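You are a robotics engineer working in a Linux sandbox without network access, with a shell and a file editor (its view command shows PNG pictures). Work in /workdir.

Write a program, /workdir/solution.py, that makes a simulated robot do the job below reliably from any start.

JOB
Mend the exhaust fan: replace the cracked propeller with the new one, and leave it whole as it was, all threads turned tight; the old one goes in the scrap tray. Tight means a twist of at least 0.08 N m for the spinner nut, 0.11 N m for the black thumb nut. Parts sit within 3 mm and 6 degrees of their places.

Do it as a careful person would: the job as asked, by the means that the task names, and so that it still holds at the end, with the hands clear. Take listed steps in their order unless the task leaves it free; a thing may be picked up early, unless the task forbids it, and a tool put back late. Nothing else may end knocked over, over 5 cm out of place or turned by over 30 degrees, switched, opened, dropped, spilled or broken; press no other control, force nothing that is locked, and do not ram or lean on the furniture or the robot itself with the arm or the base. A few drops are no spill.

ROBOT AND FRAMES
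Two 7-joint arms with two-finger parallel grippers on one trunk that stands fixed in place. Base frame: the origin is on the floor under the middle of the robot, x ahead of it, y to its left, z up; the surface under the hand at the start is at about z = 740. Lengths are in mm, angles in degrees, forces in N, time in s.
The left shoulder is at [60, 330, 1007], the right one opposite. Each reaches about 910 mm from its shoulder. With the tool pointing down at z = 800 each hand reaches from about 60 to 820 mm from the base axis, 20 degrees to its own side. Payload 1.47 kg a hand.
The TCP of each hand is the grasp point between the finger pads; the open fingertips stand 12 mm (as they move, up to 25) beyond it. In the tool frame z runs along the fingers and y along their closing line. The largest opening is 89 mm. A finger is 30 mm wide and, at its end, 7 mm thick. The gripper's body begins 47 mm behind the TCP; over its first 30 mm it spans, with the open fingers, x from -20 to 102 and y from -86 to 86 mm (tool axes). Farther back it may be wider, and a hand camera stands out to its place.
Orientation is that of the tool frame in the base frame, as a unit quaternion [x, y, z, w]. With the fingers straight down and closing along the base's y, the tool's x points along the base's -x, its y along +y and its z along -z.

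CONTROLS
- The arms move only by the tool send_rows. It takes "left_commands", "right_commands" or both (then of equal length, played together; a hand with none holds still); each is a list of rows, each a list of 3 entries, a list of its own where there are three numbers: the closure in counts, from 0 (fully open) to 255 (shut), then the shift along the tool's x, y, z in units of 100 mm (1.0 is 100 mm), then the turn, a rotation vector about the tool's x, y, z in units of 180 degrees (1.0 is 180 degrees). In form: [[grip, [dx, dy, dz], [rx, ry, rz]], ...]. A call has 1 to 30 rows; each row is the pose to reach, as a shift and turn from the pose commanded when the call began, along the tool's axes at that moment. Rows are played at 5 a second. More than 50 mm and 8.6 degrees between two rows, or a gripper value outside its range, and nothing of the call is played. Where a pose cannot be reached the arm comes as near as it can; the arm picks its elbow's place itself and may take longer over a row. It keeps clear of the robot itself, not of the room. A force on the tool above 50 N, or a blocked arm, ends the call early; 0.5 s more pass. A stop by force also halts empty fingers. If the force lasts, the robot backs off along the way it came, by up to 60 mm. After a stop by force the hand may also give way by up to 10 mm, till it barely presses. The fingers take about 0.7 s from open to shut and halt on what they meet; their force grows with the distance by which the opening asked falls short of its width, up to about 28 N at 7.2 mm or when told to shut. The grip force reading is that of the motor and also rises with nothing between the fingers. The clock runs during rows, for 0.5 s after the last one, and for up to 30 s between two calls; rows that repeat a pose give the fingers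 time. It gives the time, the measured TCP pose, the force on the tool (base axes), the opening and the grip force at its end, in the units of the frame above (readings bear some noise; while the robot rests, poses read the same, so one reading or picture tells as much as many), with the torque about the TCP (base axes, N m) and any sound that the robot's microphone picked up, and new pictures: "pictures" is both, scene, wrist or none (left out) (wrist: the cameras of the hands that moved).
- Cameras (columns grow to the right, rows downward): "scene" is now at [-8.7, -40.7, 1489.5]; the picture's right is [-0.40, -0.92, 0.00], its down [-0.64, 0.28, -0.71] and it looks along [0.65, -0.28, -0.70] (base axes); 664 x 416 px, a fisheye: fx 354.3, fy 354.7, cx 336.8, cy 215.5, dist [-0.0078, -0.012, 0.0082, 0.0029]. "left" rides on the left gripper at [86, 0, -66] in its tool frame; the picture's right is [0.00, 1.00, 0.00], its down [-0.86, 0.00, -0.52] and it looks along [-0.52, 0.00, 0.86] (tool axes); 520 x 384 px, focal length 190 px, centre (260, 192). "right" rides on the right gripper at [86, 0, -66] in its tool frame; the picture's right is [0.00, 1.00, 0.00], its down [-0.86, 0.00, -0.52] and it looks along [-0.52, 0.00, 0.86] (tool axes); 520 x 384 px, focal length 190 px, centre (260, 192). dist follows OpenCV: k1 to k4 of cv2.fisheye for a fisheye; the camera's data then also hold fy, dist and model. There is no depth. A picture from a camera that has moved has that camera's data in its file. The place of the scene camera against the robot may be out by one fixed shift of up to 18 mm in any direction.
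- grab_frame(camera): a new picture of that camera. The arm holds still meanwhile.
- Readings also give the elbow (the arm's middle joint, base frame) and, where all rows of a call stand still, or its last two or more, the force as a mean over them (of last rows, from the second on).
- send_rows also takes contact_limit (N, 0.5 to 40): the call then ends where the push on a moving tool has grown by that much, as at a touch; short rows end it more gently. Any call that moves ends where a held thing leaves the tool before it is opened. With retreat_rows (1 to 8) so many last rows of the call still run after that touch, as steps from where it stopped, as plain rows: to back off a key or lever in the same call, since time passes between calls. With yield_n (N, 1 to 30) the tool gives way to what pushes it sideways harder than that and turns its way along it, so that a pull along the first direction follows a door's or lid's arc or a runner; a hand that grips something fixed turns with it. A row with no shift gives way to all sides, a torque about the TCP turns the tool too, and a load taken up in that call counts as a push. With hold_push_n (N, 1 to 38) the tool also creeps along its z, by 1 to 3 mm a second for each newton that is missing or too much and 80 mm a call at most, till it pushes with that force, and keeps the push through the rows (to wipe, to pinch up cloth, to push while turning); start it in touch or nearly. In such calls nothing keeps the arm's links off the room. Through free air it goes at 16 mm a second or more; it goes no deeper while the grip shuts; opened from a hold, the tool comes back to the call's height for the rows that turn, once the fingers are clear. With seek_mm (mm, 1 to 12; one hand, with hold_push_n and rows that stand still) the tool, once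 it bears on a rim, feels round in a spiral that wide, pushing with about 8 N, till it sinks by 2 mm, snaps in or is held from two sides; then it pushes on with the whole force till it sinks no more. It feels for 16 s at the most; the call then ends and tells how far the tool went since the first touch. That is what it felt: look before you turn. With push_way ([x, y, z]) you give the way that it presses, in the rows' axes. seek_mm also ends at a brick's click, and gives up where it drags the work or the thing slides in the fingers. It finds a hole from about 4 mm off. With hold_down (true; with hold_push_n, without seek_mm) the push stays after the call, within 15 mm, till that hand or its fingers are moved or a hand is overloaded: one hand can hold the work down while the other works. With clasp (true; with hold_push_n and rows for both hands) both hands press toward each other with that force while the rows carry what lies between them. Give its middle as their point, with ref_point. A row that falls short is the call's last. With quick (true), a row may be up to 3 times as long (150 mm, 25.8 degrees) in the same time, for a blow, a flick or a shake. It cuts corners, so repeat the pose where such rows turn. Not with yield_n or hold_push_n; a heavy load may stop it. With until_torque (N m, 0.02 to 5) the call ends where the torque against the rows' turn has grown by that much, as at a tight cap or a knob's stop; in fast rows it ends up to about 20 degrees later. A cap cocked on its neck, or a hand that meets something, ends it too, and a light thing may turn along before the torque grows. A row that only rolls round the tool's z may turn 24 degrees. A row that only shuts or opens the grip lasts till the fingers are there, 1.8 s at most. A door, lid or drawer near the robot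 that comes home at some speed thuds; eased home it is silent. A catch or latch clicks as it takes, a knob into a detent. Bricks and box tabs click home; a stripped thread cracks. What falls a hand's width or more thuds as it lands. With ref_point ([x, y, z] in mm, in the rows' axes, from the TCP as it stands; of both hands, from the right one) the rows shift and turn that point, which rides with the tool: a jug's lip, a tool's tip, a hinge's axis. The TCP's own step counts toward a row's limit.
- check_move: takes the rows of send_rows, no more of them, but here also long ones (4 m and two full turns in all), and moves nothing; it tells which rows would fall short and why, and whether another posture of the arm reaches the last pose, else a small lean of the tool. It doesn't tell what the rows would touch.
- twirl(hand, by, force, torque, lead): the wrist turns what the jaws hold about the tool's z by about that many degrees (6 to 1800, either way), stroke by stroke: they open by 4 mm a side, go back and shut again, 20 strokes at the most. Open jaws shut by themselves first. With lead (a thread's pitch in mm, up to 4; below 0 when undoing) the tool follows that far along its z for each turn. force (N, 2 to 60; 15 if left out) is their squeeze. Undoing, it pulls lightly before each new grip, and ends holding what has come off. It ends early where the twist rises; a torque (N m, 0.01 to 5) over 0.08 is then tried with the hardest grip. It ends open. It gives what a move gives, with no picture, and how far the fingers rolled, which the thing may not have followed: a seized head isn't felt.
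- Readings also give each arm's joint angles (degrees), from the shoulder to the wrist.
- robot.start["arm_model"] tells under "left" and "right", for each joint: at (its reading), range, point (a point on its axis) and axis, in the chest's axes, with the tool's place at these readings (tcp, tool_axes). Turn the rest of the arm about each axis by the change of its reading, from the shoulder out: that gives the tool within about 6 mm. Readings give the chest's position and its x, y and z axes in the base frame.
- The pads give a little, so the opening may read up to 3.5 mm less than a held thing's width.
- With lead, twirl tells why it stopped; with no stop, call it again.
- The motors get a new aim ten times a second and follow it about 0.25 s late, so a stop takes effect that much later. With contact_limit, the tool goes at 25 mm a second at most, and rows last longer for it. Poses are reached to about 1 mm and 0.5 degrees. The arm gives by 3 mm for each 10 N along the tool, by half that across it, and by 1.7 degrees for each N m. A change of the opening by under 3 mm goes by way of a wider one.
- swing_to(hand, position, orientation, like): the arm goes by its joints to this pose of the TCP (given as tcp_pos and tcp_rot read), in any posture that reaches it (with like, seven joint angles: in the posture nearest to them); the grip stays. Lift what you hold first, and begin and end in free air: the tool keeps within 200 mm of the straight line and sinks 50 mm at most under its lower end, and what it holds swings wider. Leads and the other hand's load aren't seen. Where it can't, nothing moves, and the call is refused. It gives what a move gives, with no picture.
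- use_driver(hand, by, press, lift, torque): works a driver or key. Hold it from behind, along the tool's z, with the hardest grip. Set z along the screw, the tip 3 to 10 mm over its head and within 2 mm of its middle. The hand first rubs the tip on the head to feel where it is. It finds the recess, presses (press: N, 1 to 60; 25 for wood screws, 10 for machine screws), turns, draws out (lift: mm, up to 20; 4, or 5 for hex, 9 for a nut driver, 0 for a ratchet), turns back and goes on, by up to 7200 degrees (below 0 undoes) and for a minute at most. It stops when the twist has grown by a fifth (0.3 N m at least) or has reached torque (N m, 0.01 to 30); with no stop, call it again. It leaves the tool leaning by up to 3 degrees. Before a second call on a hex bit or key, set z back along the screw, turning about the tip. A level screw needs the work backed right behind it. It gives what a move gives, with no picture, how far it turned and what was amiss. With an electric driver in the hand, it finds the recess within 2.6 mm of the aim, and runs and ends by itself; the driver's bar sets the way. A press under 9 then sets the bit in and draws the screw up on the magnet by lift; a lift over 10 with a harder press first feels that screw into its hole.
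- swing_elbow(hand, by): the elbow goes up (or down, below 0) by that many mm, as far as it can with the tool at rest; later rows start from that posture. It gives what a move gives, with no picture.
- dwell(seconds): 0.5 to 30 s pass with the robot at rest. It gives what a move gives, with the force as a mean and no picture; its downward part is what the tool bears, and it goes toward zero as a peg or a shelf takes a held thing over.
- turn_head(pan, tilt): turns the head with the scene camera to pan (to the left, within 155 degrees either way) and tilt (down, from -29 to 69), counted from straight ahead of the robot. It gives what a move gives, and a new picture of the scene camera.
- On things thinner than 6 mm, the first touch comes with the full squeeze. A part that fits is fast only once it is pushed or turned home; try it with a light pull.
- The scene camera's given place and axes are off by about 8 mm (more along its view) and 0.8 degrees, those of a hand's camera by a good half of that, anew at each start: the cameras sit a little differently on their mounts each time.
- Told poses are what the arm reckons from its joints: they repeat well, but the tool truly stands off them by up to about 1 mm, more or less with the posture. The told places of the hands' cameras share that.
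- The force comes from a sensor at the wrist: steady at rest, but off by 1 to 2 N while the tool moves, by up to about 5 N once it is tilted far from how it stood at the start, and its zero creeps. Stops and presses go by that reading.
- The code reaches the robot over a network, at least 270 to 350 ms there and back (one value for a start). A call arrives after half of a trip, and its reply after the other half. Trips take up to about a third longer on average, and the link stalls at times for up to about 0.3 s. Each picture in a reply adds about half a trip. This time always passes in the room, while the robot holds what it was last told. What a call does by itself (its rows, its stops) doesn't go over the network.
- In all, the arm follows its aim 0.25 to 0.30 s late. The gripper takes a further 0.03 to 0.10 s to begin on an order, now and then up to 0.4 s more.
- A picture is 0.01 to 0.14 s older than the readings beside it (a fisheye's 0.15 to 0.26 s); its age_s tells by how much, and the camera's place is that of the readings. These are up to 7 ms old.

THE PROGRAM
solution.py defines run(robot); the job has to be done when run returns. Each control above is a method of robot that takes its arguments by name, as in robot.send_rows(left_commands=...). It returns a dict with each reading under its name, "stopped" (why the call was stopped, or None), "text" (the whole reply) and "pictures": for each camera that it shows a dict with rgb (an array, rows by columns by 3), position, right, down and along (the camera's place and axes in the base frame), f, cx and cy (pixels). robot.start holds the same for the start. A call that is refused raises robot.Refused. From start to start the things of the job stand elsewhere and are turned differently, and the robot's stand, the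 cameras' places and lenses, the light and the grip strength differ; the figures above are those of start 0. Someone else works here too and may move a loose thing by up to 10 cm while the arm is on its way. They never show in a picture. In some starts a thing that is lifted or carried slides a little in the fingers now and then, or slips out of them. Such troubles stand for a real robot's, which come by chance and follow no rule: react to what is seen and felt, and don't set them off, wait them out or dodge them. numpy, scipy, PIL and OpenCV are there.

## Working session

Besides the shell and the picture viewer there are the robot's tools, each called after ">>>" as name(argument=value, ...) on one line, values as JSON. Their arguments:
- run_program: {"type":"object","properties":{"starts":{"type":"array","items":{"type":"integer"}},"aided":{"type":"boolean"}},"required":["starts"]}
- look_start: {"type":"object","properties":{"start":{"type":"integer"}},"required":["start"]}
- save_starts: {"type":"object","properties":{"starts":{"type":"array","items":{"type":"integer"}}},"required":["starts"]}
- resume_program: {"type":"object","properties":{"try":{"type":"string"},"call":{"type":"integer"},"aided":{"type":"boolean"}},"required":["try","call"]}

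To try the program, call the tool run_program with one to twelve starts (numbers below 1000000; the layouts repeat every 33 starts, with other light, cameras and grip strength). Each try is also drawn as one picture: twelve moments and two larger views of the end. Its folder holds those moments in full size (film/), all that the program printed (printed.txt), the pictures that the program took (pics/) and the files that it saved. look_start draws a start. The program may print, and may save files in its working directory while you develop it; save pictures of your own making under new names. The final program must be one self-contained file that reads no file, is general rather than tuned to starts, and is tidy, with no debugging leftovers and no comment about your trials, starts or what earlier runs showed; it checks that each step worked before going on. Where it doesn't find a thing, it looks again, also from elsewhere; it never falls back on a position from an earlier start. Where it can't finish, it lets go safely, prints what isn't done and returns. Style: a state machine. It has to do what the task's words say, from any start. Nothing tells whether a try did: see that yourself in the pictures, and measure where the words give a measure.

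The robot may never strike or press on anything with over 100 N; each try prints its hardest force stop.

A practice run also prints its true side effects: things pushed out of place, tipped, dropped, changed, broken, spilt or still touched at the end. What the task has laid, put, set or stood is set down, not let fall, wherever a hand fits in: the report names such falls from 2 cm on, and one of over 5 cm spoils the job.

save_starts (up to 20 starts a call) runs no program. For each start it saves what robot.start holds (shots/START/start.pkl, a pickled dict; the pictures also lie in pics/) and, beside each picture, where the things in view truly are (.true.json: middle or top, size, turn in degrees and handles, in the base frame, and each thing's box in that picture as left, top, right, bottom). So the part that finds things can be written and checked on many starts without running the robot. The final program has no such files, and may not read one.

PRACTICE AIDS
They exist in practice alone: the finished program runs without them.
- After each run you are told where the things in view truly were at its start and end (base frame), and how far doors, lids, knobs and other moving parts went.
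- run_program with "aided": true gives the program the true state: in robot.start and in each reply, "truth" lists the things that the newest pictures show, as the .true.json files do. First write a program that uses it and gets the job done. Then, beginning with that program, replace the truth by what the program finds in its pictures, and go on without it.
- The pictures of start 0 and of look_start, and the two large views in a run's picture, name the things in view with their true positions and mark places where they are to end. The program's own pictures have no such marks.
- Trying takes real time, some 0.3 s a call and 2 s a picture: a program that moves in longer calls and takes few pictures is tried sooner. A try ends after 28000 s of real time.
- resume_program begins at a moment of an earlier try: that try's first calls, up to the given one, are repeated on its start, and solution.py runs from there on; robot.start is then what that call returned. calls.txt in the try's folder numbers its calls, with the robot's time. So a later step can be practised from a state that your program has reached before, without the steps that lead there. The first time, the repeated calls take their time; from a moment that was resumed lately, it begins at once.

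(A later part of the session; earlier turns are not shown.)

```bash
cd /workdir && ls && cat lib0.py
```

```text
ex1.py
ex2.py
ex3.py
ex4.py
ex5.py
ex6.py
ex7.py
lib0.py
mont.py
pics
runs
shots
solution.py
start0
tools_list.py
v
import numpy as np, cv2, math
from scipy.spatial.transform import Rotation as Rot
DOWN=Rot.from_quat([0,1,0,0])
def down(yaw=0,pitch=0,roll=0):
    return Rot.from_euler('z',yaw,degrees=True)*Rot.from_euler('y',pitch,degrees=True)*Rot.from_euler('x',roll,degrees=True)*DOWN
def yawof(R):
    y=R.apply([0,1,0]); return math.degrees(math.atan2(-y[0],y[1]))
class Bot:
    def __init__(s,robot):
        s.r=robot; s.last=robot.start; s.grip={'left':0,'right':0}
        s.cmd={h:s.pose(h) for h in s.grip}
    def pose(s,h):
        return np.array(s.last[h+'_tcp_pos'],float),Rot.from_quat(s.last[h+'_tcp_rot'])
    def upd(s,r):
        s.last=dict(s.last); s.last.update(r); return r
    def say(s,tag,h,r):
        p1,R1=s.pose(h)
        known=('clock','left_','right_','chest','head')
        extra=[l for l in r['text'].split('\n') if not l.startswith(known) and 'joints allow' not in l]
        print(f"{tag} {h} t={r['clock']} p={p1.tolist()} yaw={yawof(R1):.1f} F={r[h+'_wrist_force']} T={r[h+'_wrist_torque']} w={r[h+'_gripper_width']} g={r[h+'_grasp_force']} J7={r[h+'_joint angles'][6]} {extra if extra else ''}")
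    def truth(s,r,*names):
        for t in r.get('truth',[]):
            if any(n in t['name'] for n in names): print('    ',t['name'],t.get('centre'),t.get('yaw'),t.get('tilt'))
    def move(s,h,p=None,R=None,grip=None,step=40,astep=8,hold=0,**kw):
        p0,R0=s.cmd[h]
        if R is None: R=R0
        if p is None: p=p0
        p=np.array(p,float)
        if grip is not None: s.grip[h]=grip
        d=R0.inv().apply(p-p0); rv=(R0.inv()*R).as_rotvec()
        n=max(1,math.ceil(np.linalg.norm(d)/step),math.ceil(np.degrees(np.linalg.norm(rv))/astep))
        if n+hold>30:
            k=(30-hold)/n*0.9
            kw2=dict(kw); kw2.pop('pictures',None)
            s.move(h,p0+R0.apply(d*k),R0*Rot.from_rotvec(rv*k),step=step,astep=astep,**kw2)
            return s.move(h,p,R,step=step,astep=astep,hold=hold,**kw)
        rows=[[s.grip[h],(d*i/n/100).tolist(),(rv*i/n/np.pi).tolist()] for i in range(1,n+1)]
        rows+= [rows[-1]]*hold
        r=s.upd(s.r.send_rows(**{h+'_commands':rows},**kw))
        p1,R1=s.pose(h)
        if 'hold_push_n' in kw or 'yield_n' in kw: s.cmd[h]=(p1,R1)
        elif r['stopped']:
            v=p-p0
            if np.linalg.norm(v)>0.5: k=np.dot(p1-p0,v)/np.dot(v,v)
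            else: k=np.dot((R0.inv()*R1).as_rotvec(),rv)/max(np.dot(rv,rv),1e-9)
            s.cmd[h]=(p0+k*v,R0*Rot.from_rotvec(rv*k))
        else: s.cmd[h]=(p,R)
        s.say(f"move err={np.round(p1-p,1).tolist()} a={np.degrees((R1.inv()*R).magnitude()):.2f}",h,r)
        return r
    def rel(s,h,d,**kw):
        return s.move(h,s.cmd[h][0]+np.array(d,float),**kw)
    def twirl(s,h,**kw):
        r=s.upd(s.r.twirl(hand=h,**kw)); s.cmd[h]=s.pose(h); s.say(f'twirl {kw}',h,r); return r
    def dwell(s,h,t=0.5):
        r=s.upd(s.r.dwell(seconds=t)); s.say('dwell',h,r); return r
    def look(s,h,*names):
        r=s.r.grab_frame(camera=h); s.truth(r,*names); return r
SH={'left':np.array([60,330,1007.]),'right':np.array([60,-330,1007.])}
def counts(w): return int(round(np.clip((88.8-w)/88.8*255,0,255)))
class Hold:
    """tool pose that puts tool point g on an axis point P"""
    def __init__(s,lean=0,g=(0,0,25)): s.lean=lean; s.g=np.array(g,float)
    def pose(s,P,yaw):
        R=down(yaw,s.lean); return np.array(P,float)-R.apply(s.g),R
def play(b,h,seq,tag='play',**kw):
    p0,R0=b.cmd[h]; rows=[]
    for g,p,R in seq:
        rows.append([g,(R0.inv().apply(p-p0)/100).tolist(),((R0.inv()*R).as_rotvec()/np.pi).tolist()])
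    r=b.upd(b.r.send_rows(**{h+'_commands':rows},**kw))
    b.grip[h]=seq[-1][0]
    p1,R1=b.pose(h)
    b.cmd[h]=(seq[-1][1],seq[-1][2]) if not r['stopped'] else (p1,R1)
    b.say(f"{tag} err={np.round(p1-seq[-1][1],1).tolist()}",h,r)
    return r
def arc(H,P,y0,y1,g,step,dz=0):
    n=max(1,math.ceil(abs(y1-y0)/step))
    return [(g,*H.pose(np.array(P,float)+[0,0,dz*i/n],y0+(y1-y0)*i/n)) for i in range(1,n+1)]
def goyaw(b,h,H,P,y0,y1,g=None):
    g=b.grip[h] if g is None else g
    seq=arc(H,P,y0,y1,g,8.5 if H.lean else 23.9)
    for i in range(0,len(seq),30): play(b,h,seq[i:i+30],'yaw')
```

```bash
cd /workdir && cat ex7.py && cat ex6.py && cat mont.py && ls runs runs/010_start0 runs/010_start0/pics && nproc && free -g
```

```text
def reach(z): return math.sqrt(632**2-(z+247-1007)**2)+76
def vpose(h,t,plane,height,psi,back=0.25):
    v=np.array(t[:2])-SH[h][:2]; az=math.degrees(math.atan2(v[1],v[0]))
    yaw=az+psi+(180 if h=='left' else -180)
    R=down(yaw); x=R.apply([1,0,0])
    p=np.array([t[0],t[1],plane+height-66.])+x*(back*height-86)
    v=p[:2]-SH[h][:2]; d=np.linalg.norm(v)
    if d>reach(p[2]): p[:2]=SH[h][:2]+v*reach(p[2])/d
    return p,yaw
def gy(b,h,p,y0,y1,**kw):
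    p0=b.cmd[h][0]; n=max(1,math.ceil(abs(y1-y0)/8.5),math.ceil(np.linalg.norm(p-p0)/45))
    r=play(b,h,[(0,p0+(p-p0)*i/n,down(y0+(y1-y0)*i/n)) for i in range(1,n+1)],**kw); print('   J',r[h+'_joint angles']); return r
def run(robot):
    b=Bot(robot)
    T={t['name']:t for t in robot.start['truth']}
    c=np.array(T['exhaust fan']['centre'])
    for h,sg in (('left',1),('right',-1)):
        r=b.upd(robot.swing_to(hand=h,position=[380,sg*400,1000],orientation=down(sg*100).as_quat().tolist(),like=[-10,-20,0,120,0,70,-90]))
        b.cmd[h]=b.pose(h); b.say('swing',h,r); print('   J',r[h+'_joint angles'])
    r=robot.turn_head(pan=-8,tilt=52)
    for h,sg in (('left',1),('right',-1)):
        y=sg*100
        for psi,hh in ((-110,230),(0,200),(110,170)):
            p,y1=vpose(h,c,802,hh,psi*sg); gy(b,h,p,y,y1,pictures='wrist'); y=y1
        if h=='right':
            for t,hh in ((T['scrap']['top'],230),(T['new propeller']['centre'],230),(T['new propeller']['centre'],130)):
                p,y1=vpose(h,t,765,hh,0); gy(b,h,p,y,y1,pictures='wrist'); y=y1
        else:
            p,y1=vpose(h,c+[-250,80,0],740,300,0); gy(b,h,p,y,y1,pictures='wrist'); y=y1
        gy(b,h,np.array([380,sg*400,1000.]),y,sg*180)
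def probe(b,h,P,yaw,z0,z1,offs,name,lim=3):
    for o in offs:
        dy=o[2] if len(o)>2 else 0
        b.move(h,[P[0]+o[0],P[1]+o[1],z0],down(yaw+dy))
        print('PROBE',name,o)
        r=b.move(h,[P[0]+o[0],P[1]+o[1],z1],step=1.5,contact_limit=lim)
        r=b.move(h,[P[0]+o[0],P[1]+o[1],z0],step=6)
def doup(b,h,H,P,ylo,yhi,wopen,pitch,name):
    P=np.array(P,float); go=counts(wopen); tot=0
    for k in range(12):
        dz=pitch*(yhi-ylo)/360
        seq=[(255,*H.pose(P,yhi))]+arc(H,P,yhi,ylo,255,23.9,dz=-dz)
        r=play(b,h,seq,'stroke',until_torque=0.12)
        if r['stopped']: break
        P[2]-=dz
        if k<2: play(b,h,[(255,*H.pose(P+[0,0,2.5],ylo))]*2,'pull')
        seq=[(go,*H.pose(P,ylo))]+arc(H,P,ylo,yhi,go,23.9)
        play(b,h,seq,'back')
    b.look(h,name)
    for ut in (0.15,0.2,0.25):
        b.move(h,grip=go); y=yawof(b.cmd[h][1])%360
        goyaw(b,h,H,P,y,120)
        b.move(h,grip=255,hold=1)
        b.move(h,*H.pose(P,70),astep=2,until_torque=ut)
        b.look(h,name)
    b.move(h,grip=go)
def pick(b,h,p,zt,w,yaw=20):
    b.move(h,[p[0],p[1],900],down(yaw),grip=counts(w)); b.move(h,[p[0],p[1],zt+20]); b.move(h,[p[0],p[1],zt],step=5,contact_limit=3)
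    b.move(h,grip=255,hold=1); b.move(h,[p[0],p[1],900])
def run(robot):
    b=Bot(robot); h='left'; c=np.array([600,140,0.]); b.grip[h]=0
    H=Hold(0,(0,0,25))
    b.move('right',[380,-400,1050],down())
    pick(b,h,[421,-167],783,42,yaw=40)
    r=b.move(h,[600,140,860],down(20),pictures='wrist'); b.truth(r,'new')
    # prop foot is 43 below the tcp
    probe(b,h,c,20,853,836,[(4,0),(2.5,0),(1.5,0),(0,1.5),(0.8,0),(0,0)],'prop')
    b.move(h,[603,140,851]); r=b.move(h,hold=2,hold_push_n=6,seek_mm=5,pictures='wrist'); b.truth(r,'new','exhaust')
    r=b.move(h,[b.cmd[h][0][0],b.cmd[h][0][1],805],step=2,contact_limit=4,pictures='wrist'); b.truth(r,'new','exhaust')
    b.move(h,grip=counts(42)); r=b.rel(h,[0,0,30],pictures='wrist'); b.truth(r,'new','exhaust'); b.rel(h,[0,0,60])
    pick(b,h,[440,330],767.5,36)
    r=b.move(h,[600,140,850],down(20),pictures='wrist'); b.truth(r,'spinner')
    probe(b,h,c,20,836,822,[(4,0),(2.5,0),(1.5,0),(0,1.5),(0.8,0),(0,0)],'spinner')
    goyaw(b,h,H,c+[0,0,811],20,306)
    b.move(h,[600,140,820],step=1.5,contact_limit=3)
    P=c+[0,0,b.cmd[h][0][2]-25-0.7]
    doup(b,h,H,P,20,306,34,1.0,'spinner')
    b.move(h,[600,140,900]); b.move(h,R=down(20))
    pick(b,h,[350,140],786.5,46)
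    r=b.move(h,[600,140,868],down(20),pictures='wrist'); b.truth(r,'guard','exhaust')
    probe(b,h,c,20,863,845,[(4,0),(2.5,0),(1.5,0),(0,1.5),(0.8,0),(0,0,1),(0,0,0.5),(0,0)],'guard')
    b.move(h,[603,140,862]); r=b.move(h,hold=2,hold_push_n=6,seek_mm=5,pictures='wrist'); b.truth(r,'guard','exhaust')
    r=b.move(h,[b.cmd[h][0][0],b.cmd[h][0][1],843],step=2,contact_limit=4,pictures='wrist'); b.truth(r,'guard','exhaust')
    b.move(h,grip=counts(46)); r=b.rel(h,[0,0,30],pictures='wrist'); b.truth(r,'guard','exhaust'); b.rel(h,[0,0,30])
    pick(b,h,[430,240],766.5,32)
    n=c+[-86,86,0]
    r=b.move(h,[n[0],n[1],860],down(20),pictures='wrist'); b.truth(r,'thumb','exhaust')
    probe(b,h,n,20,844,830,[(4,0),(2.5,0),(1.5,0),(0,1.5),(0.8,0),(0,0)],'nut')
    goyaw(b,h,H,n+[0,0,819],20,306)
    b.move(h,[n[0]+2.5,n[1],843]); r=b.move(h,hold=2,hold_push_n=4,seek_mm=4,pictures='wrist'); b.truth(r,'thumb','exhaust')
    P=b.cmd[h][0]-[0,0,25.5]
    doup(b,h,H,P,20,306,32,0.8,'thumb')
    b.rel(h,[0,0,60])
import sys,cv2,numpy as np,glob,os
# usage: mont.py out scale cols rot files...
out,sc,cols,rot=sys.argv[1],float(sys.argv[2]),int(sys.argv[3]),int(sys.argv[4])
ims=[]
for f in sys.argv[5:]:
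    crop=None
    if '@' in f:
        f,c=f.split('@'); crop=[int(x) for x in c.split(',')]
    im=cv2.imread(f)
    if crop: im=im[crop[1]:crop[3],crop[0]:crop[2]]
    if rot: im=im[::-1,::-1]
    im=cv2.resize(im,None,fx=sc,fy=sc,interpolation=cv2.INTER_CUBIC if sc>=1 else cv2.INTER_AREA)
    cv2.putText(im,os.path.basename(f)[:-4],(4,16),0,0.55,(0,0,255),2)
    ims.append(im)
H=max(i.shape[0] for i in ims);W=max(i.shape[1] for i in ims)
ims=[np.pad(i,((0,H-i.shape[0]),(0,W-i.shape[1]),(0,0))) for i in ims]
while len(ims)%cols: ims.append(ims[0]*0)
cv2.imwrite(out,np.vstack([np.hstack(ims[i:i+cols]) for i in range(0,len(ims),cols)]))
runs:
003_start0
004_start0
005_start0
006_start0
006_start1
007_start0
007_start15
007_start2
007_start3
008_start0
009_start0
010_start0
010_start1
010_start17
010_start19
010_start2
010_start23
010_start24
010_start26
010_start30
010_start6
010_start7
010_start9

runs/010_start0:
calls.txt
film
film.png
pics
printed.txt
solution.py

runs/010_start0/pics:
000_left.json
000_left.png
000_right.json
000_right.png
000_scene.json
000_scene.png
003_scene.json
003_scene.png
004_left.json
004_left.png
005_left.json
005_left.png
007_left.json
007_left.png
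008_left.json
008_left.png
011_right.json
011_right.png
013_right.json
013_right.png
014_right.json
014_right.png
016_right.json
016_right.png
017_right.json
017_right.png
019_right.json
019_right.png
2
               total        used        free      shared  buff/cache   available
Mem:               3           0           3           0           0           3
Swap:              0           0           0
```

```bash
cd /workdir && P=runs/010_start0/pics; python3 mont.py v/a.png 1 3 0 $P/003_scene.png $P/004_left.png $P/005_left.png $P/007_left.png $P/008_left.png $P/011_right.png $P/013_right.png $P/014_right.png $P/016_right.png $P/017_right.png $P/019_right.png; cat $P/004_left.json; cat $P/003_scene.json; cat shots/0/pics/000_scene.true.json 2>/dev/null | head -c 3000; ls shots/0 shots/0/pics
```

```text
{"position": [564.5, 95.6, 1033.5], "right": [-0.7773, 0.6291, -0.0055], "down": [0.5351, 0.6658, 0.52], "along": [0.3307, 0.4014, -0.8541], "f": 189.7, "cx": 260.0, "cy": 192.0, "age_s": 0.042}{"position": [-10.3, -12.9, 1477.0], "right": [-0.1392, -0.9903, 0.0], "down": [-0.7804, 0.1097, -0.6156], "along": [0.6096, -0.0857, -0.7881], "f": 354.3, "cx": 336.8, "cy": 215.5, "fy": 354.7, "dist": [-0.0078, -0.012, 0.0082, 0.0029], "model": "fisheye", "age_s": 0.159}{"time_s": 0.0, "things": [{"name": "new propeller", "centre": [419.0, -167.0, 753.0], "size": [150.0, 150.0, 26.0], "yaw": -67.0, "tilt": 0, "foot_top_z": [740.0, 766.0], "box": [282, 281, 343, 333]}, {"name": "small wire guard", "centre": [600.0, 140.0, 817.0], "size": [187.0, 187.0, 30.0], "yaw": -90.0, "tilt": 0, "foot_top_z": [802.0, 832.0], "box": [137, 241, 206, 315]}, {"name": "spinner nut", "centre": [600.0, 140.0, 801.0], "size": [23.0, 23.0, 16.0], "yaw": -90.0, "tilt": 0, "foot_top_z": [793.0,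 809.0]}, {"name": "black thumb nut", "centre": [514.0, 226.0, 810.0], "size": [21.0, 21.0, 12.0], "yaw": -90.0, "tilt": 0, "foot_top_z": [804.0, 816.0], "box": [136, 304, 148, 316]}, {"name": "black thumb nut", "centre": [686.0, 54.0, 810.0], "size": [21.0, 21.0, 12.0], "yaw": -90.0, "tilt": 0, "foot_top_z": [804.0, 816.0], "box": [192, 233, 202, 244]}, {"name": "cracked propeller", "centre": [600.0, 140.0, 780.0], "size": [150.0, 150.0, 26.0], "yaw": -90.0, "tilt": 0, "foot_top_z": [767.0, 793.0], "box": [147, 259, 203, 304]}, {"name": "scrap", "top": [703.0, -138.0, 744.0], "size": [184.0, 184.0], "yaw": -84.0}, {"name": "exhaust fan", "centre": [600.0, 140.0, 776.0], "size": [210.0, 210.0, 73.0], "yaw": -90.0, "tilt": 0, "foot_top_z": [740.0, 813.0], "box": [132, 234, 220, 334]}]}shots/0:
pics
start.pkl

shots/0/pics:
000_left.json
000_left.png
000_left.true.json
000_right.json
000_right.png
000_right.true.json
000_scene.json
000_scene.png
000_scene.true.json
```

View /workdir/v/a.png

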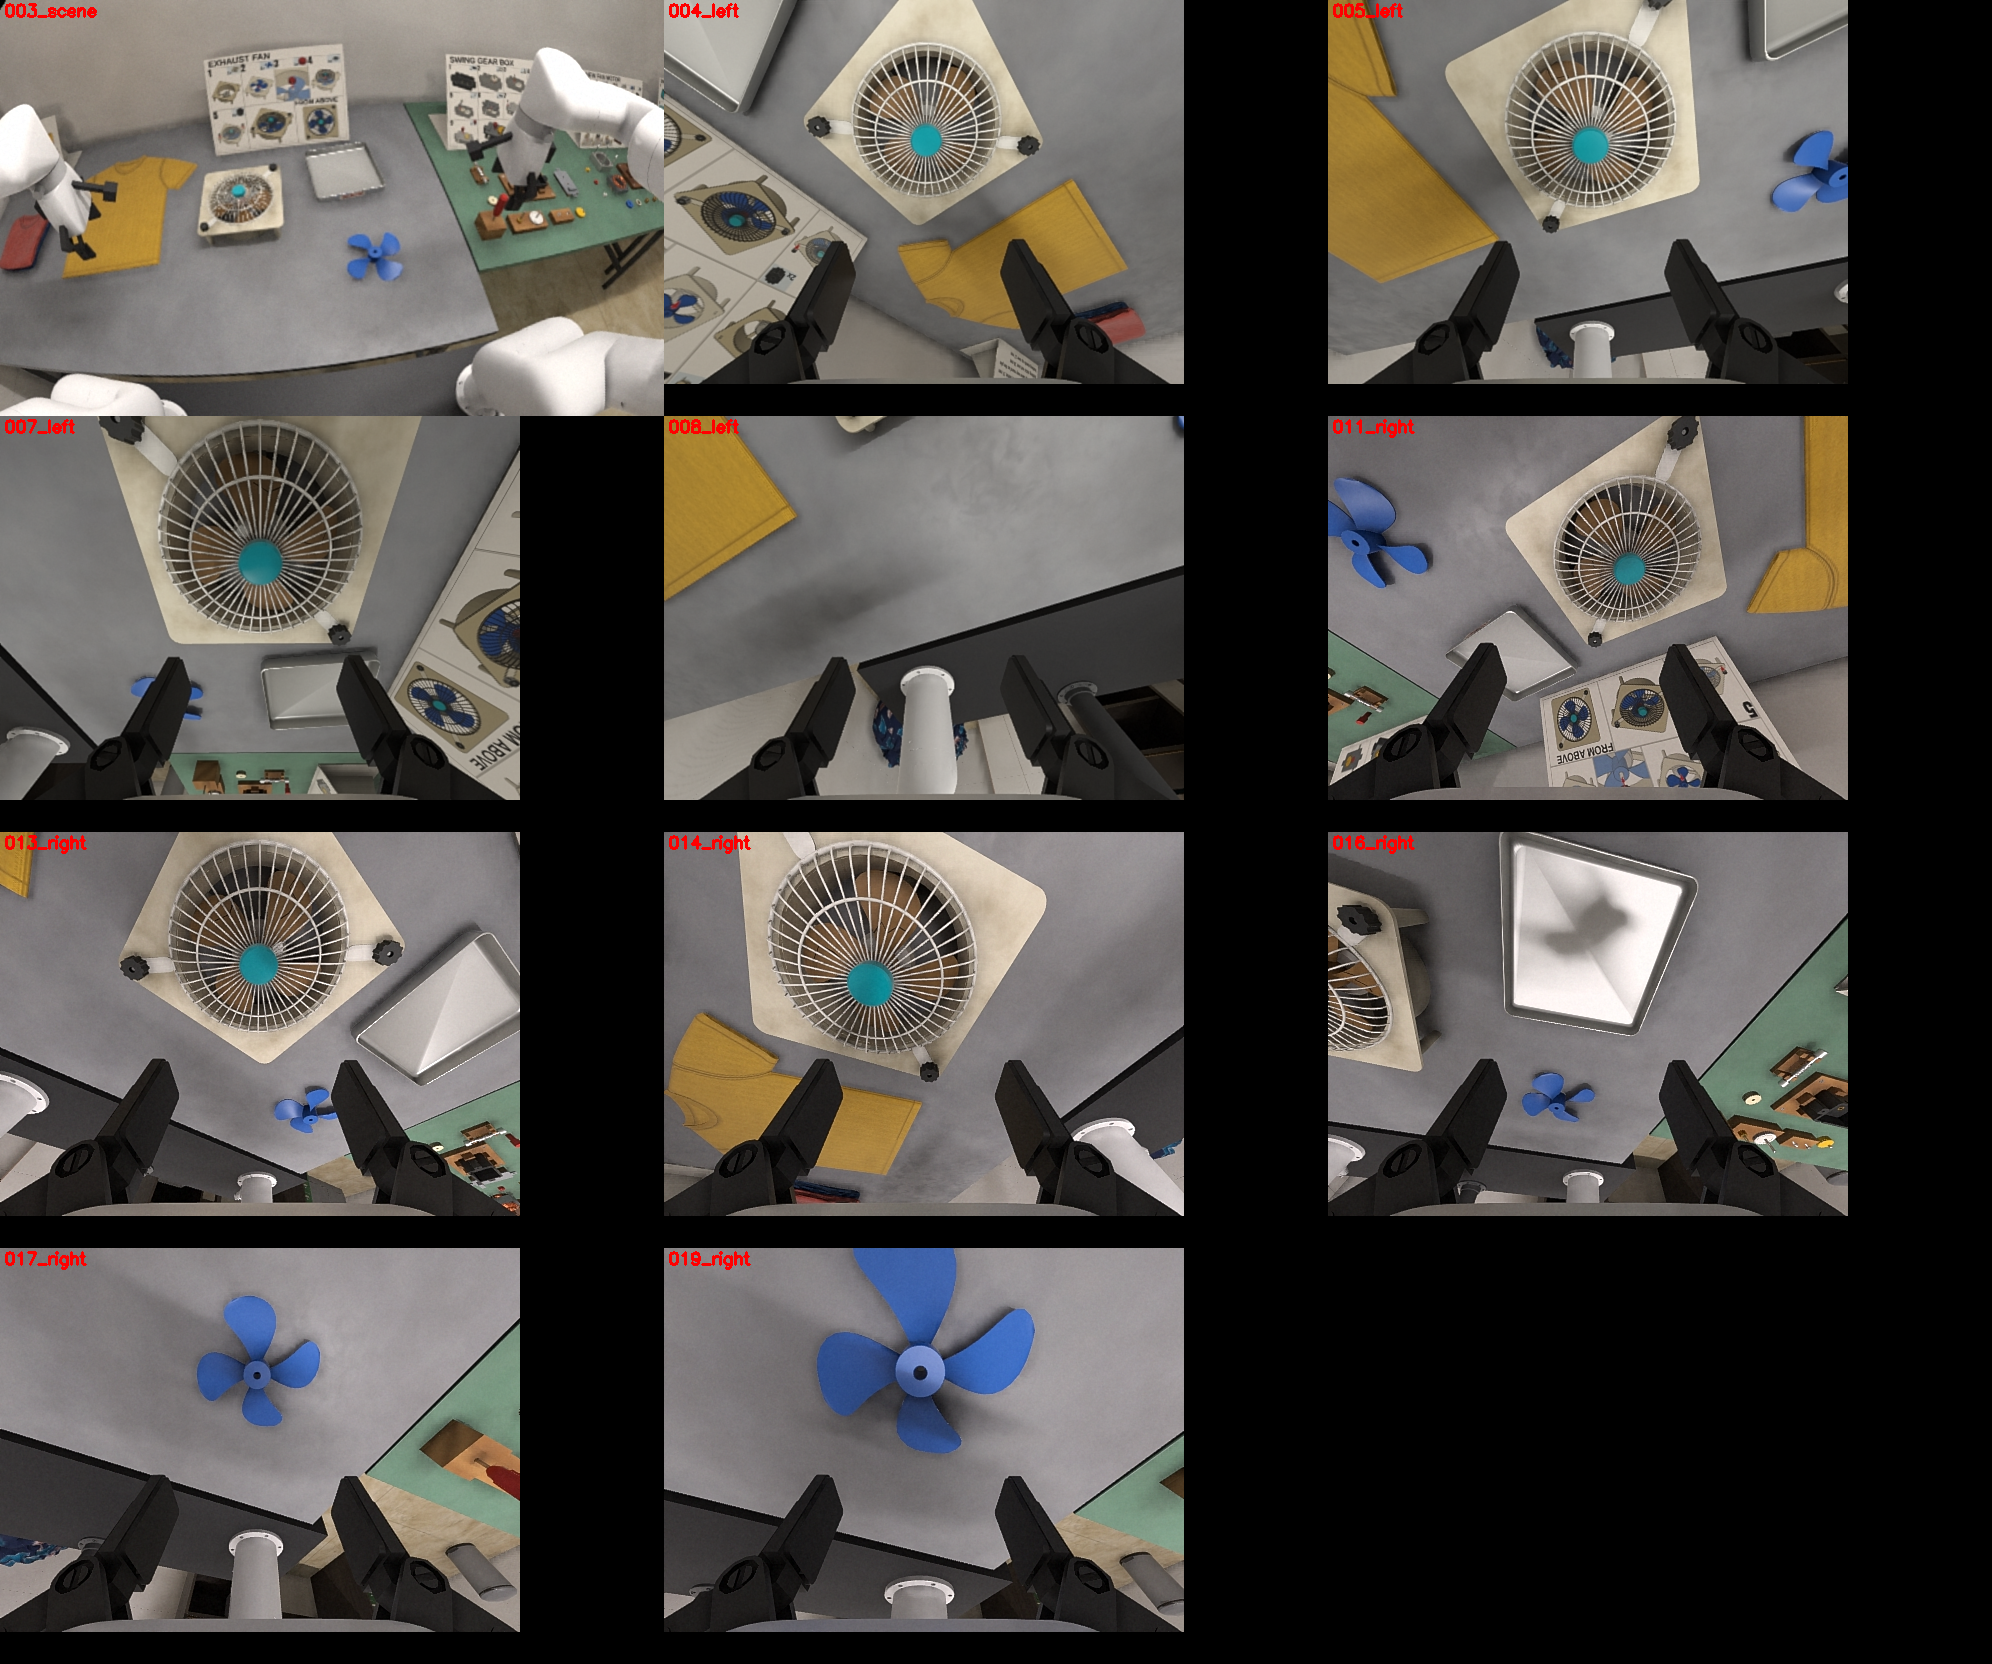

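```bash
cd /workdir && fs=""; for s in 0 1 2 6 7 9 17 19 23 24 26 30; do fs="$fs $(ls runs/010_start$s/pics/*_scene.png | tail -1)"; done; python3 mont.py v/a.png 0.75 4 0 $fs; fs=""; for s in 0 1 2 6 7 9 17 19 23 24 26 30; do fs="$fs $(ls runs/010_start$s/pics/*_left.png | sed -n 3p) $(ls runs/010_start$s/pics/*_right.png | sed -n 5p)"; done; python3 mont.py v/b.png 0.62 6 0 $fs
```

```text
(no output)
```

View /workdir/v/a.png

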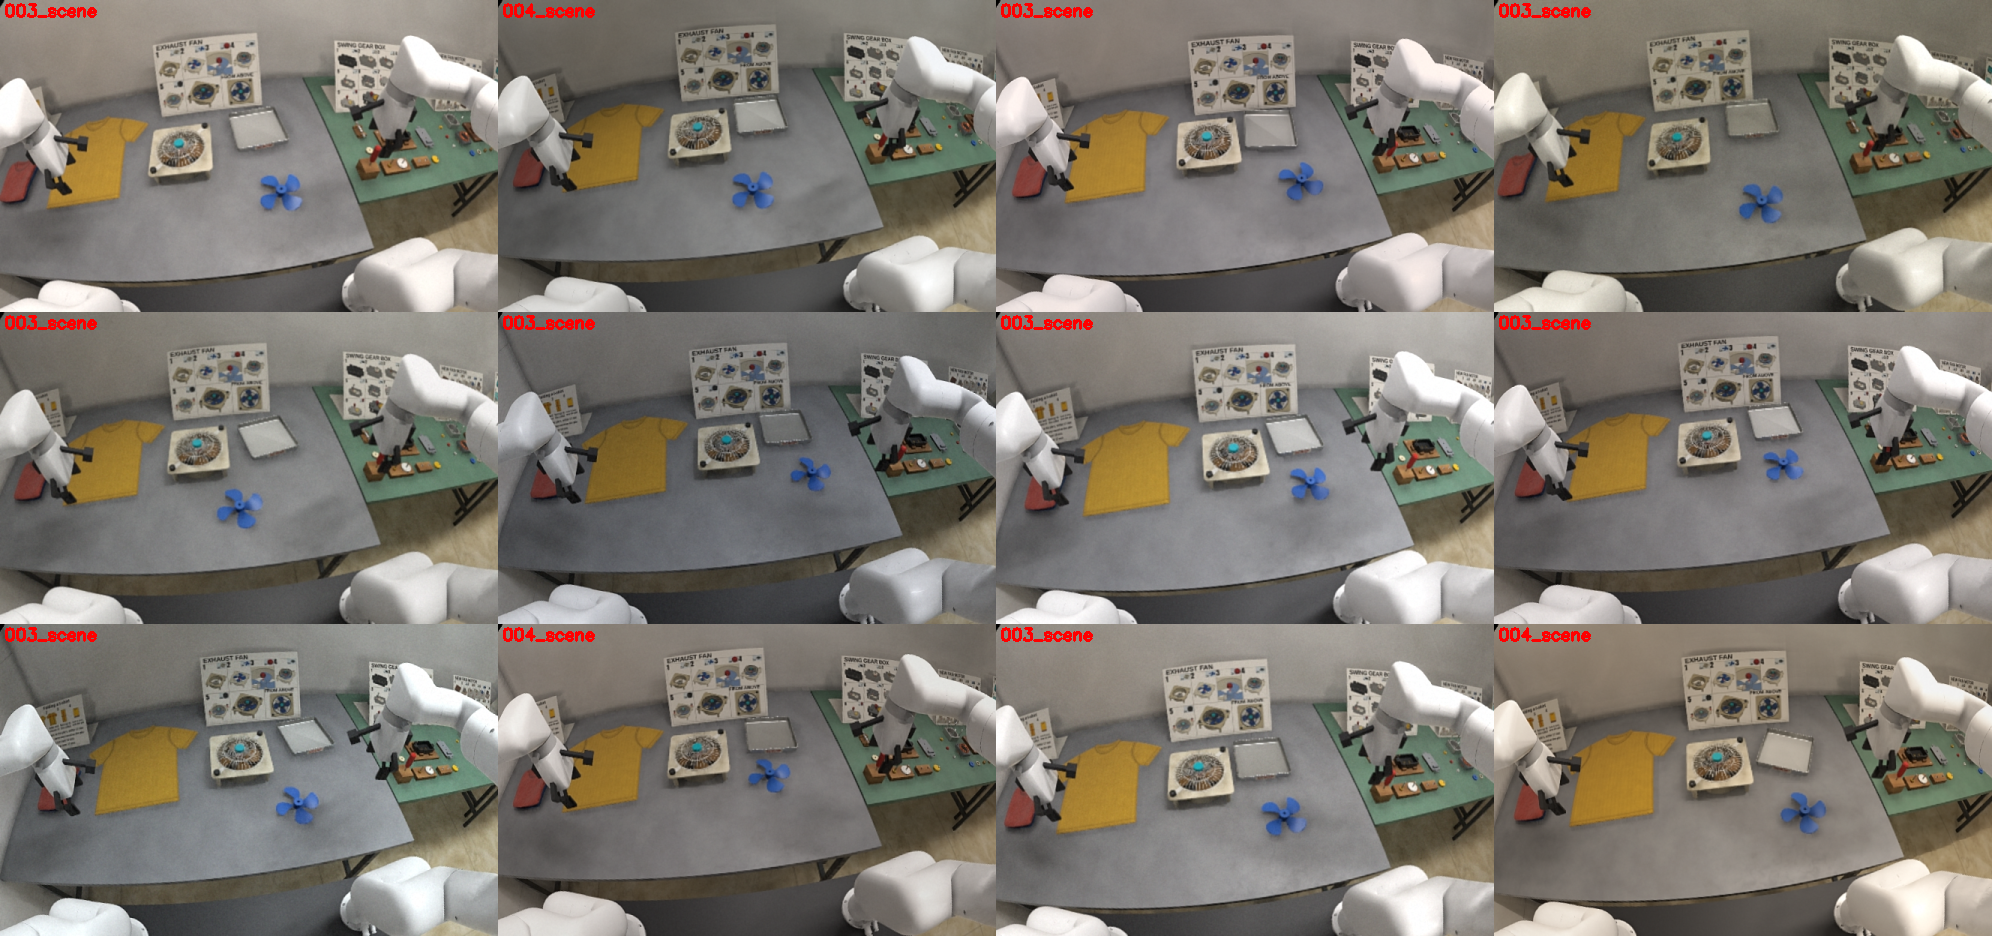

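View /workdir/v/b.png

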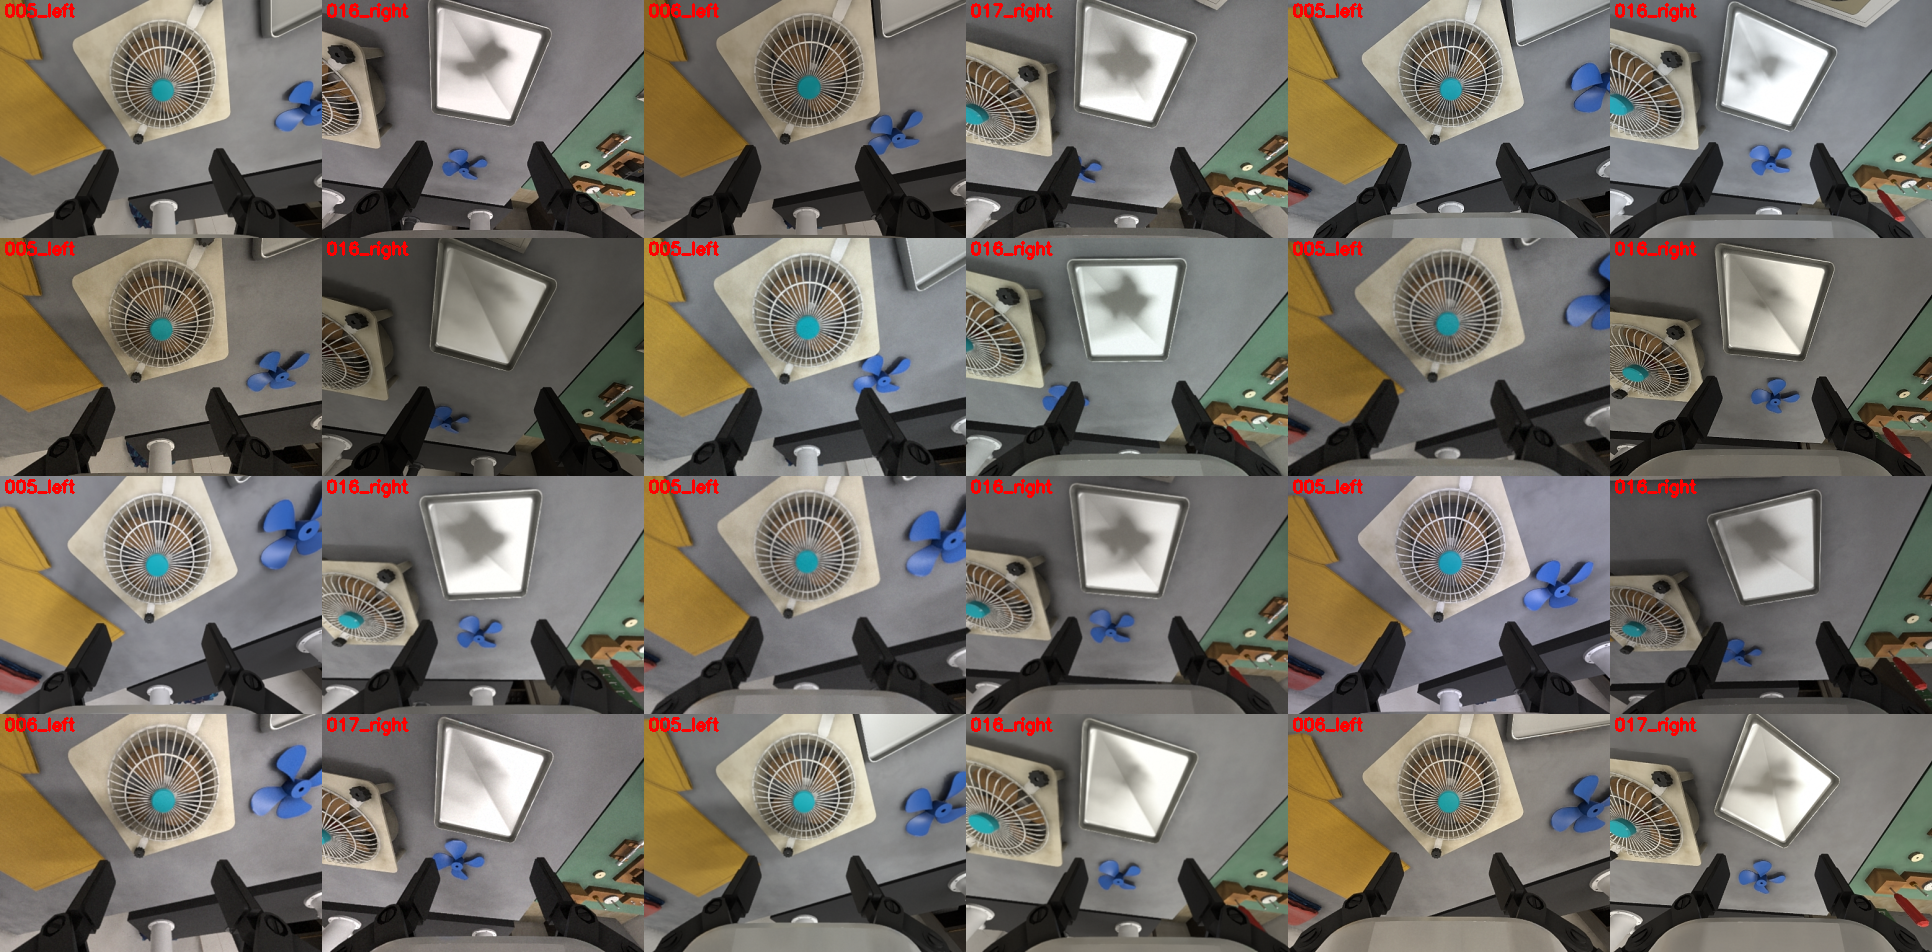

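```bash
cd /workdir && cat > dev.py <<'EOF'
import json,glob,pickle,numpy as np,cv2
def load(f):
    d=json.load(open(f[:-4]+'.json')); d['rgb']=cv2.imread(f)[:,:,::-1].copy(); return d
def truth(s):
    T={}
    for f in glob.glob(f'shots/{s%33}/pics/*.true.json'):
        for t in json.load(open(f))['things']: T.setdefault(t['name'],t)
    return T
def pics(run,cam): return sorted(glob.glob(f'runs/{run}/pics/*_{cam}.png'))
S12=[0,1,2,6,7,9,17,19,23,24,26,30]
EOF
python3 - <<'EOF'
import pickle,numpy as np
from scipy.spatial.transform import Rotation as Rot
from dev import *
for s in range(0,33,3):
    st=pickle.load(open(f'shots/{s}/start.pkl','rb'))
    o=[]
    for h in ('left','right'):
        p=st['pictures'][h]; R=Rot.from_quat(st[h+'_tcp_rot'])
        o.append((np.round(R.inv().apply(np.array(p['position'])-st[h+'_tcp_pos']),1).tolist(),np.round(R.inv().apply(p['along']),3).tolist(),p['f'],p['cx'],p['cy'],p.get('dist'),p['rgb'].shape[:2]))
    p=st['pictures']['scene']
    print(s,o[0],o[1][:3],p['f'],p['rgb'].shape[:2])
print(st['pictures']['left'].keys(), st['pictures']['scene'].keys())
print([k for k in st])
EOF
```

```text
0 ([86.0, -0.9, -65.9], [-0.516, -0.001, 0.857], 189.7, 260.0, 192.0, None, (384, 520)) ([86.9, 0.9, -66.5], [-0.517, -0.001, 0.856], 189.7) 354.3 (416, 664)
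3 ([85.9, -1.2, -66.0], [-0.517, -0.001, 0.856], 189.7, 260.0, 192.0, None, (384, 520)) ([87.1, 0.8, -66.6], [-0.516, -0.001, 0.856], 189.7) 354.3 (416, 664)
6 ([85.1, -0.5, -65.7], [-0.516, -0.0, 0.857], 189.7, 260.0, 192.0, None, (384, 520)) ([87.5, 0.1, -66.6], [-0.516, -0.0, 0.857], 189.7) 354.3 (416, 664)
9 ([85.8, -0.6, -65.6], [-0.517, 0.002, 0.856], 189.7, 260.0, 192.0, None, (384, 520)) ([87.4, 0.4, -66.8], [-0.516, 0.002, 0.856], 189.7) 354.3 (416, 664)
12 ([85.6, -0.8, -65.8], [-0.518, -0.001, 0.856], 189.7, 260.0, 192.0, None, (384, 520)) ([87.4, 0.4, -66.5], [-0.518, 0.0, 0.856], 189.7) 354.3 (416, 664)
15 ([87.3, -0.6, -65.9], [-0.518, -0.001, 0.856], 189.7, 260.0, 192.0, None, (384, 520)) ([86.1, 0.8, -66.7], [-0.517, -0.002, 0.856], 189.7) 354.3 (416, 664)
18 ([86.8, 0.6, -65.8], [-0.516, 0.001, 0.856], 189.7, 260.0, 192.0, None, (384, 520)) ([85.9, -0.8, -66.5], [-0.517, 0.001, 0.856], 189.7) 354.3 (416, 664)
21 ([87.4, 0.6, -65.8], [-0.518, 0.001, 0.855], 189.7, 260.0, 192.0, None, (384, 520)) ([85.6, -0.5, -66.6], [-0.518, 0.002, 0.855], 189.7) 354.3 (416, 664)
24 ([86.8, 1.0, -65.7], [-0.516, 0.0, 0.856], 189.7, 260.0, 192.0, None, (384, 520)) ([86.0, -0.6, -66.7], [-0.516, -0.0, 0.857], 189.7) 354.3 (416, 664)
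27 ([86.6, -1.2, -65.9], [-0.518, -0.0, 0.855], 189.7, 260.0, 192.0, None, (384, 520)) ([86.6, 0.9, -66.8], [-0.518, -0.001, 0.856], 189.7) 354.3 (416, 664)
30 ([87.1, -1.3, -65.8], [-0.516, -0.0, 0.857], 189.7, 260.0, 192.0, None, (384, 520)) ([86.3, 0.7, -66.8], [-0.516, -0.0, 0.856], 189.7) 354.3 (416, 664)
dict_keys(['position', 'right', 'down', 'along', 'f', 'cx', 'cy', 'age_s', 'rgb']) dict_keys(['position', 'right', 'down', 'along', 'f', 'cx', 'cy', 'fy', 'dist', 'model', 'age_s', 'rgb'])
['stopped', 'text', 'clock', 'left_tcp_pos', 'left_tcp_rot', 'left_wrist_force', 'left_wrist_torque', 'left_gripper_width', 'left_grasp_force', 'left_joint angles', 'left_elbow', 'right_tcp_pos', 'right_tcp_rot', 'right_wrist_force', 'right_wrist_torque', 'right_gripper_width', 'right_grasp_force', 'right_joint angles', 'right_elbow', 'chest position', 'chest axes', 'head pan, tilt', 'pictures', 'arm_model']
```

```bash
cd /workdir && python3 mont.py v/a.png 2 2 0 runs/007_start0/pics/031_left.png@130,120,390,340 runs/007_start0/pics/085_left.png@60,60,460,384 runs/008_start0/pics/137_left.png@130,120,390,340 runs/008_start0/pics/159_left.png@60,60,460,384 2>&1; ls runs/007_start0/pics | grep png | tr '\n' ' '; ls runs/008_start0/pics | grep png | tr '\n' ' '; ls runs/009_start0/pics | grep png | tr '\n' ' '
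```

```text
000_left.png 000_right.png 000_scene.png 031_left.png 039_left.png 071_left.png 078_left.png 080_left.png 084_left.png 085_left.png 089_left.png 094_left.png 096_left.png 097_left.png 101_left.png 110_left.png 136_left.png 137_left.png 145_left.png 147_left.png 148_left.png 150_left.png 154_left.png 158_left.png 159_left.png 163_left.png 167_left.png 171_left.png 172_left.png 173_left.png 174_left.png 177_left.png 180_right.png 181_right.png 192_left.png 213_left.png 215_left.png 217_left.png 224_left.png 266_left.png 271_left.png 276_left.png 281_left.png 291_left.png 318_left.png 319_left.png 321_left.png 329_left.png 351_left.png 370_left.png 
```

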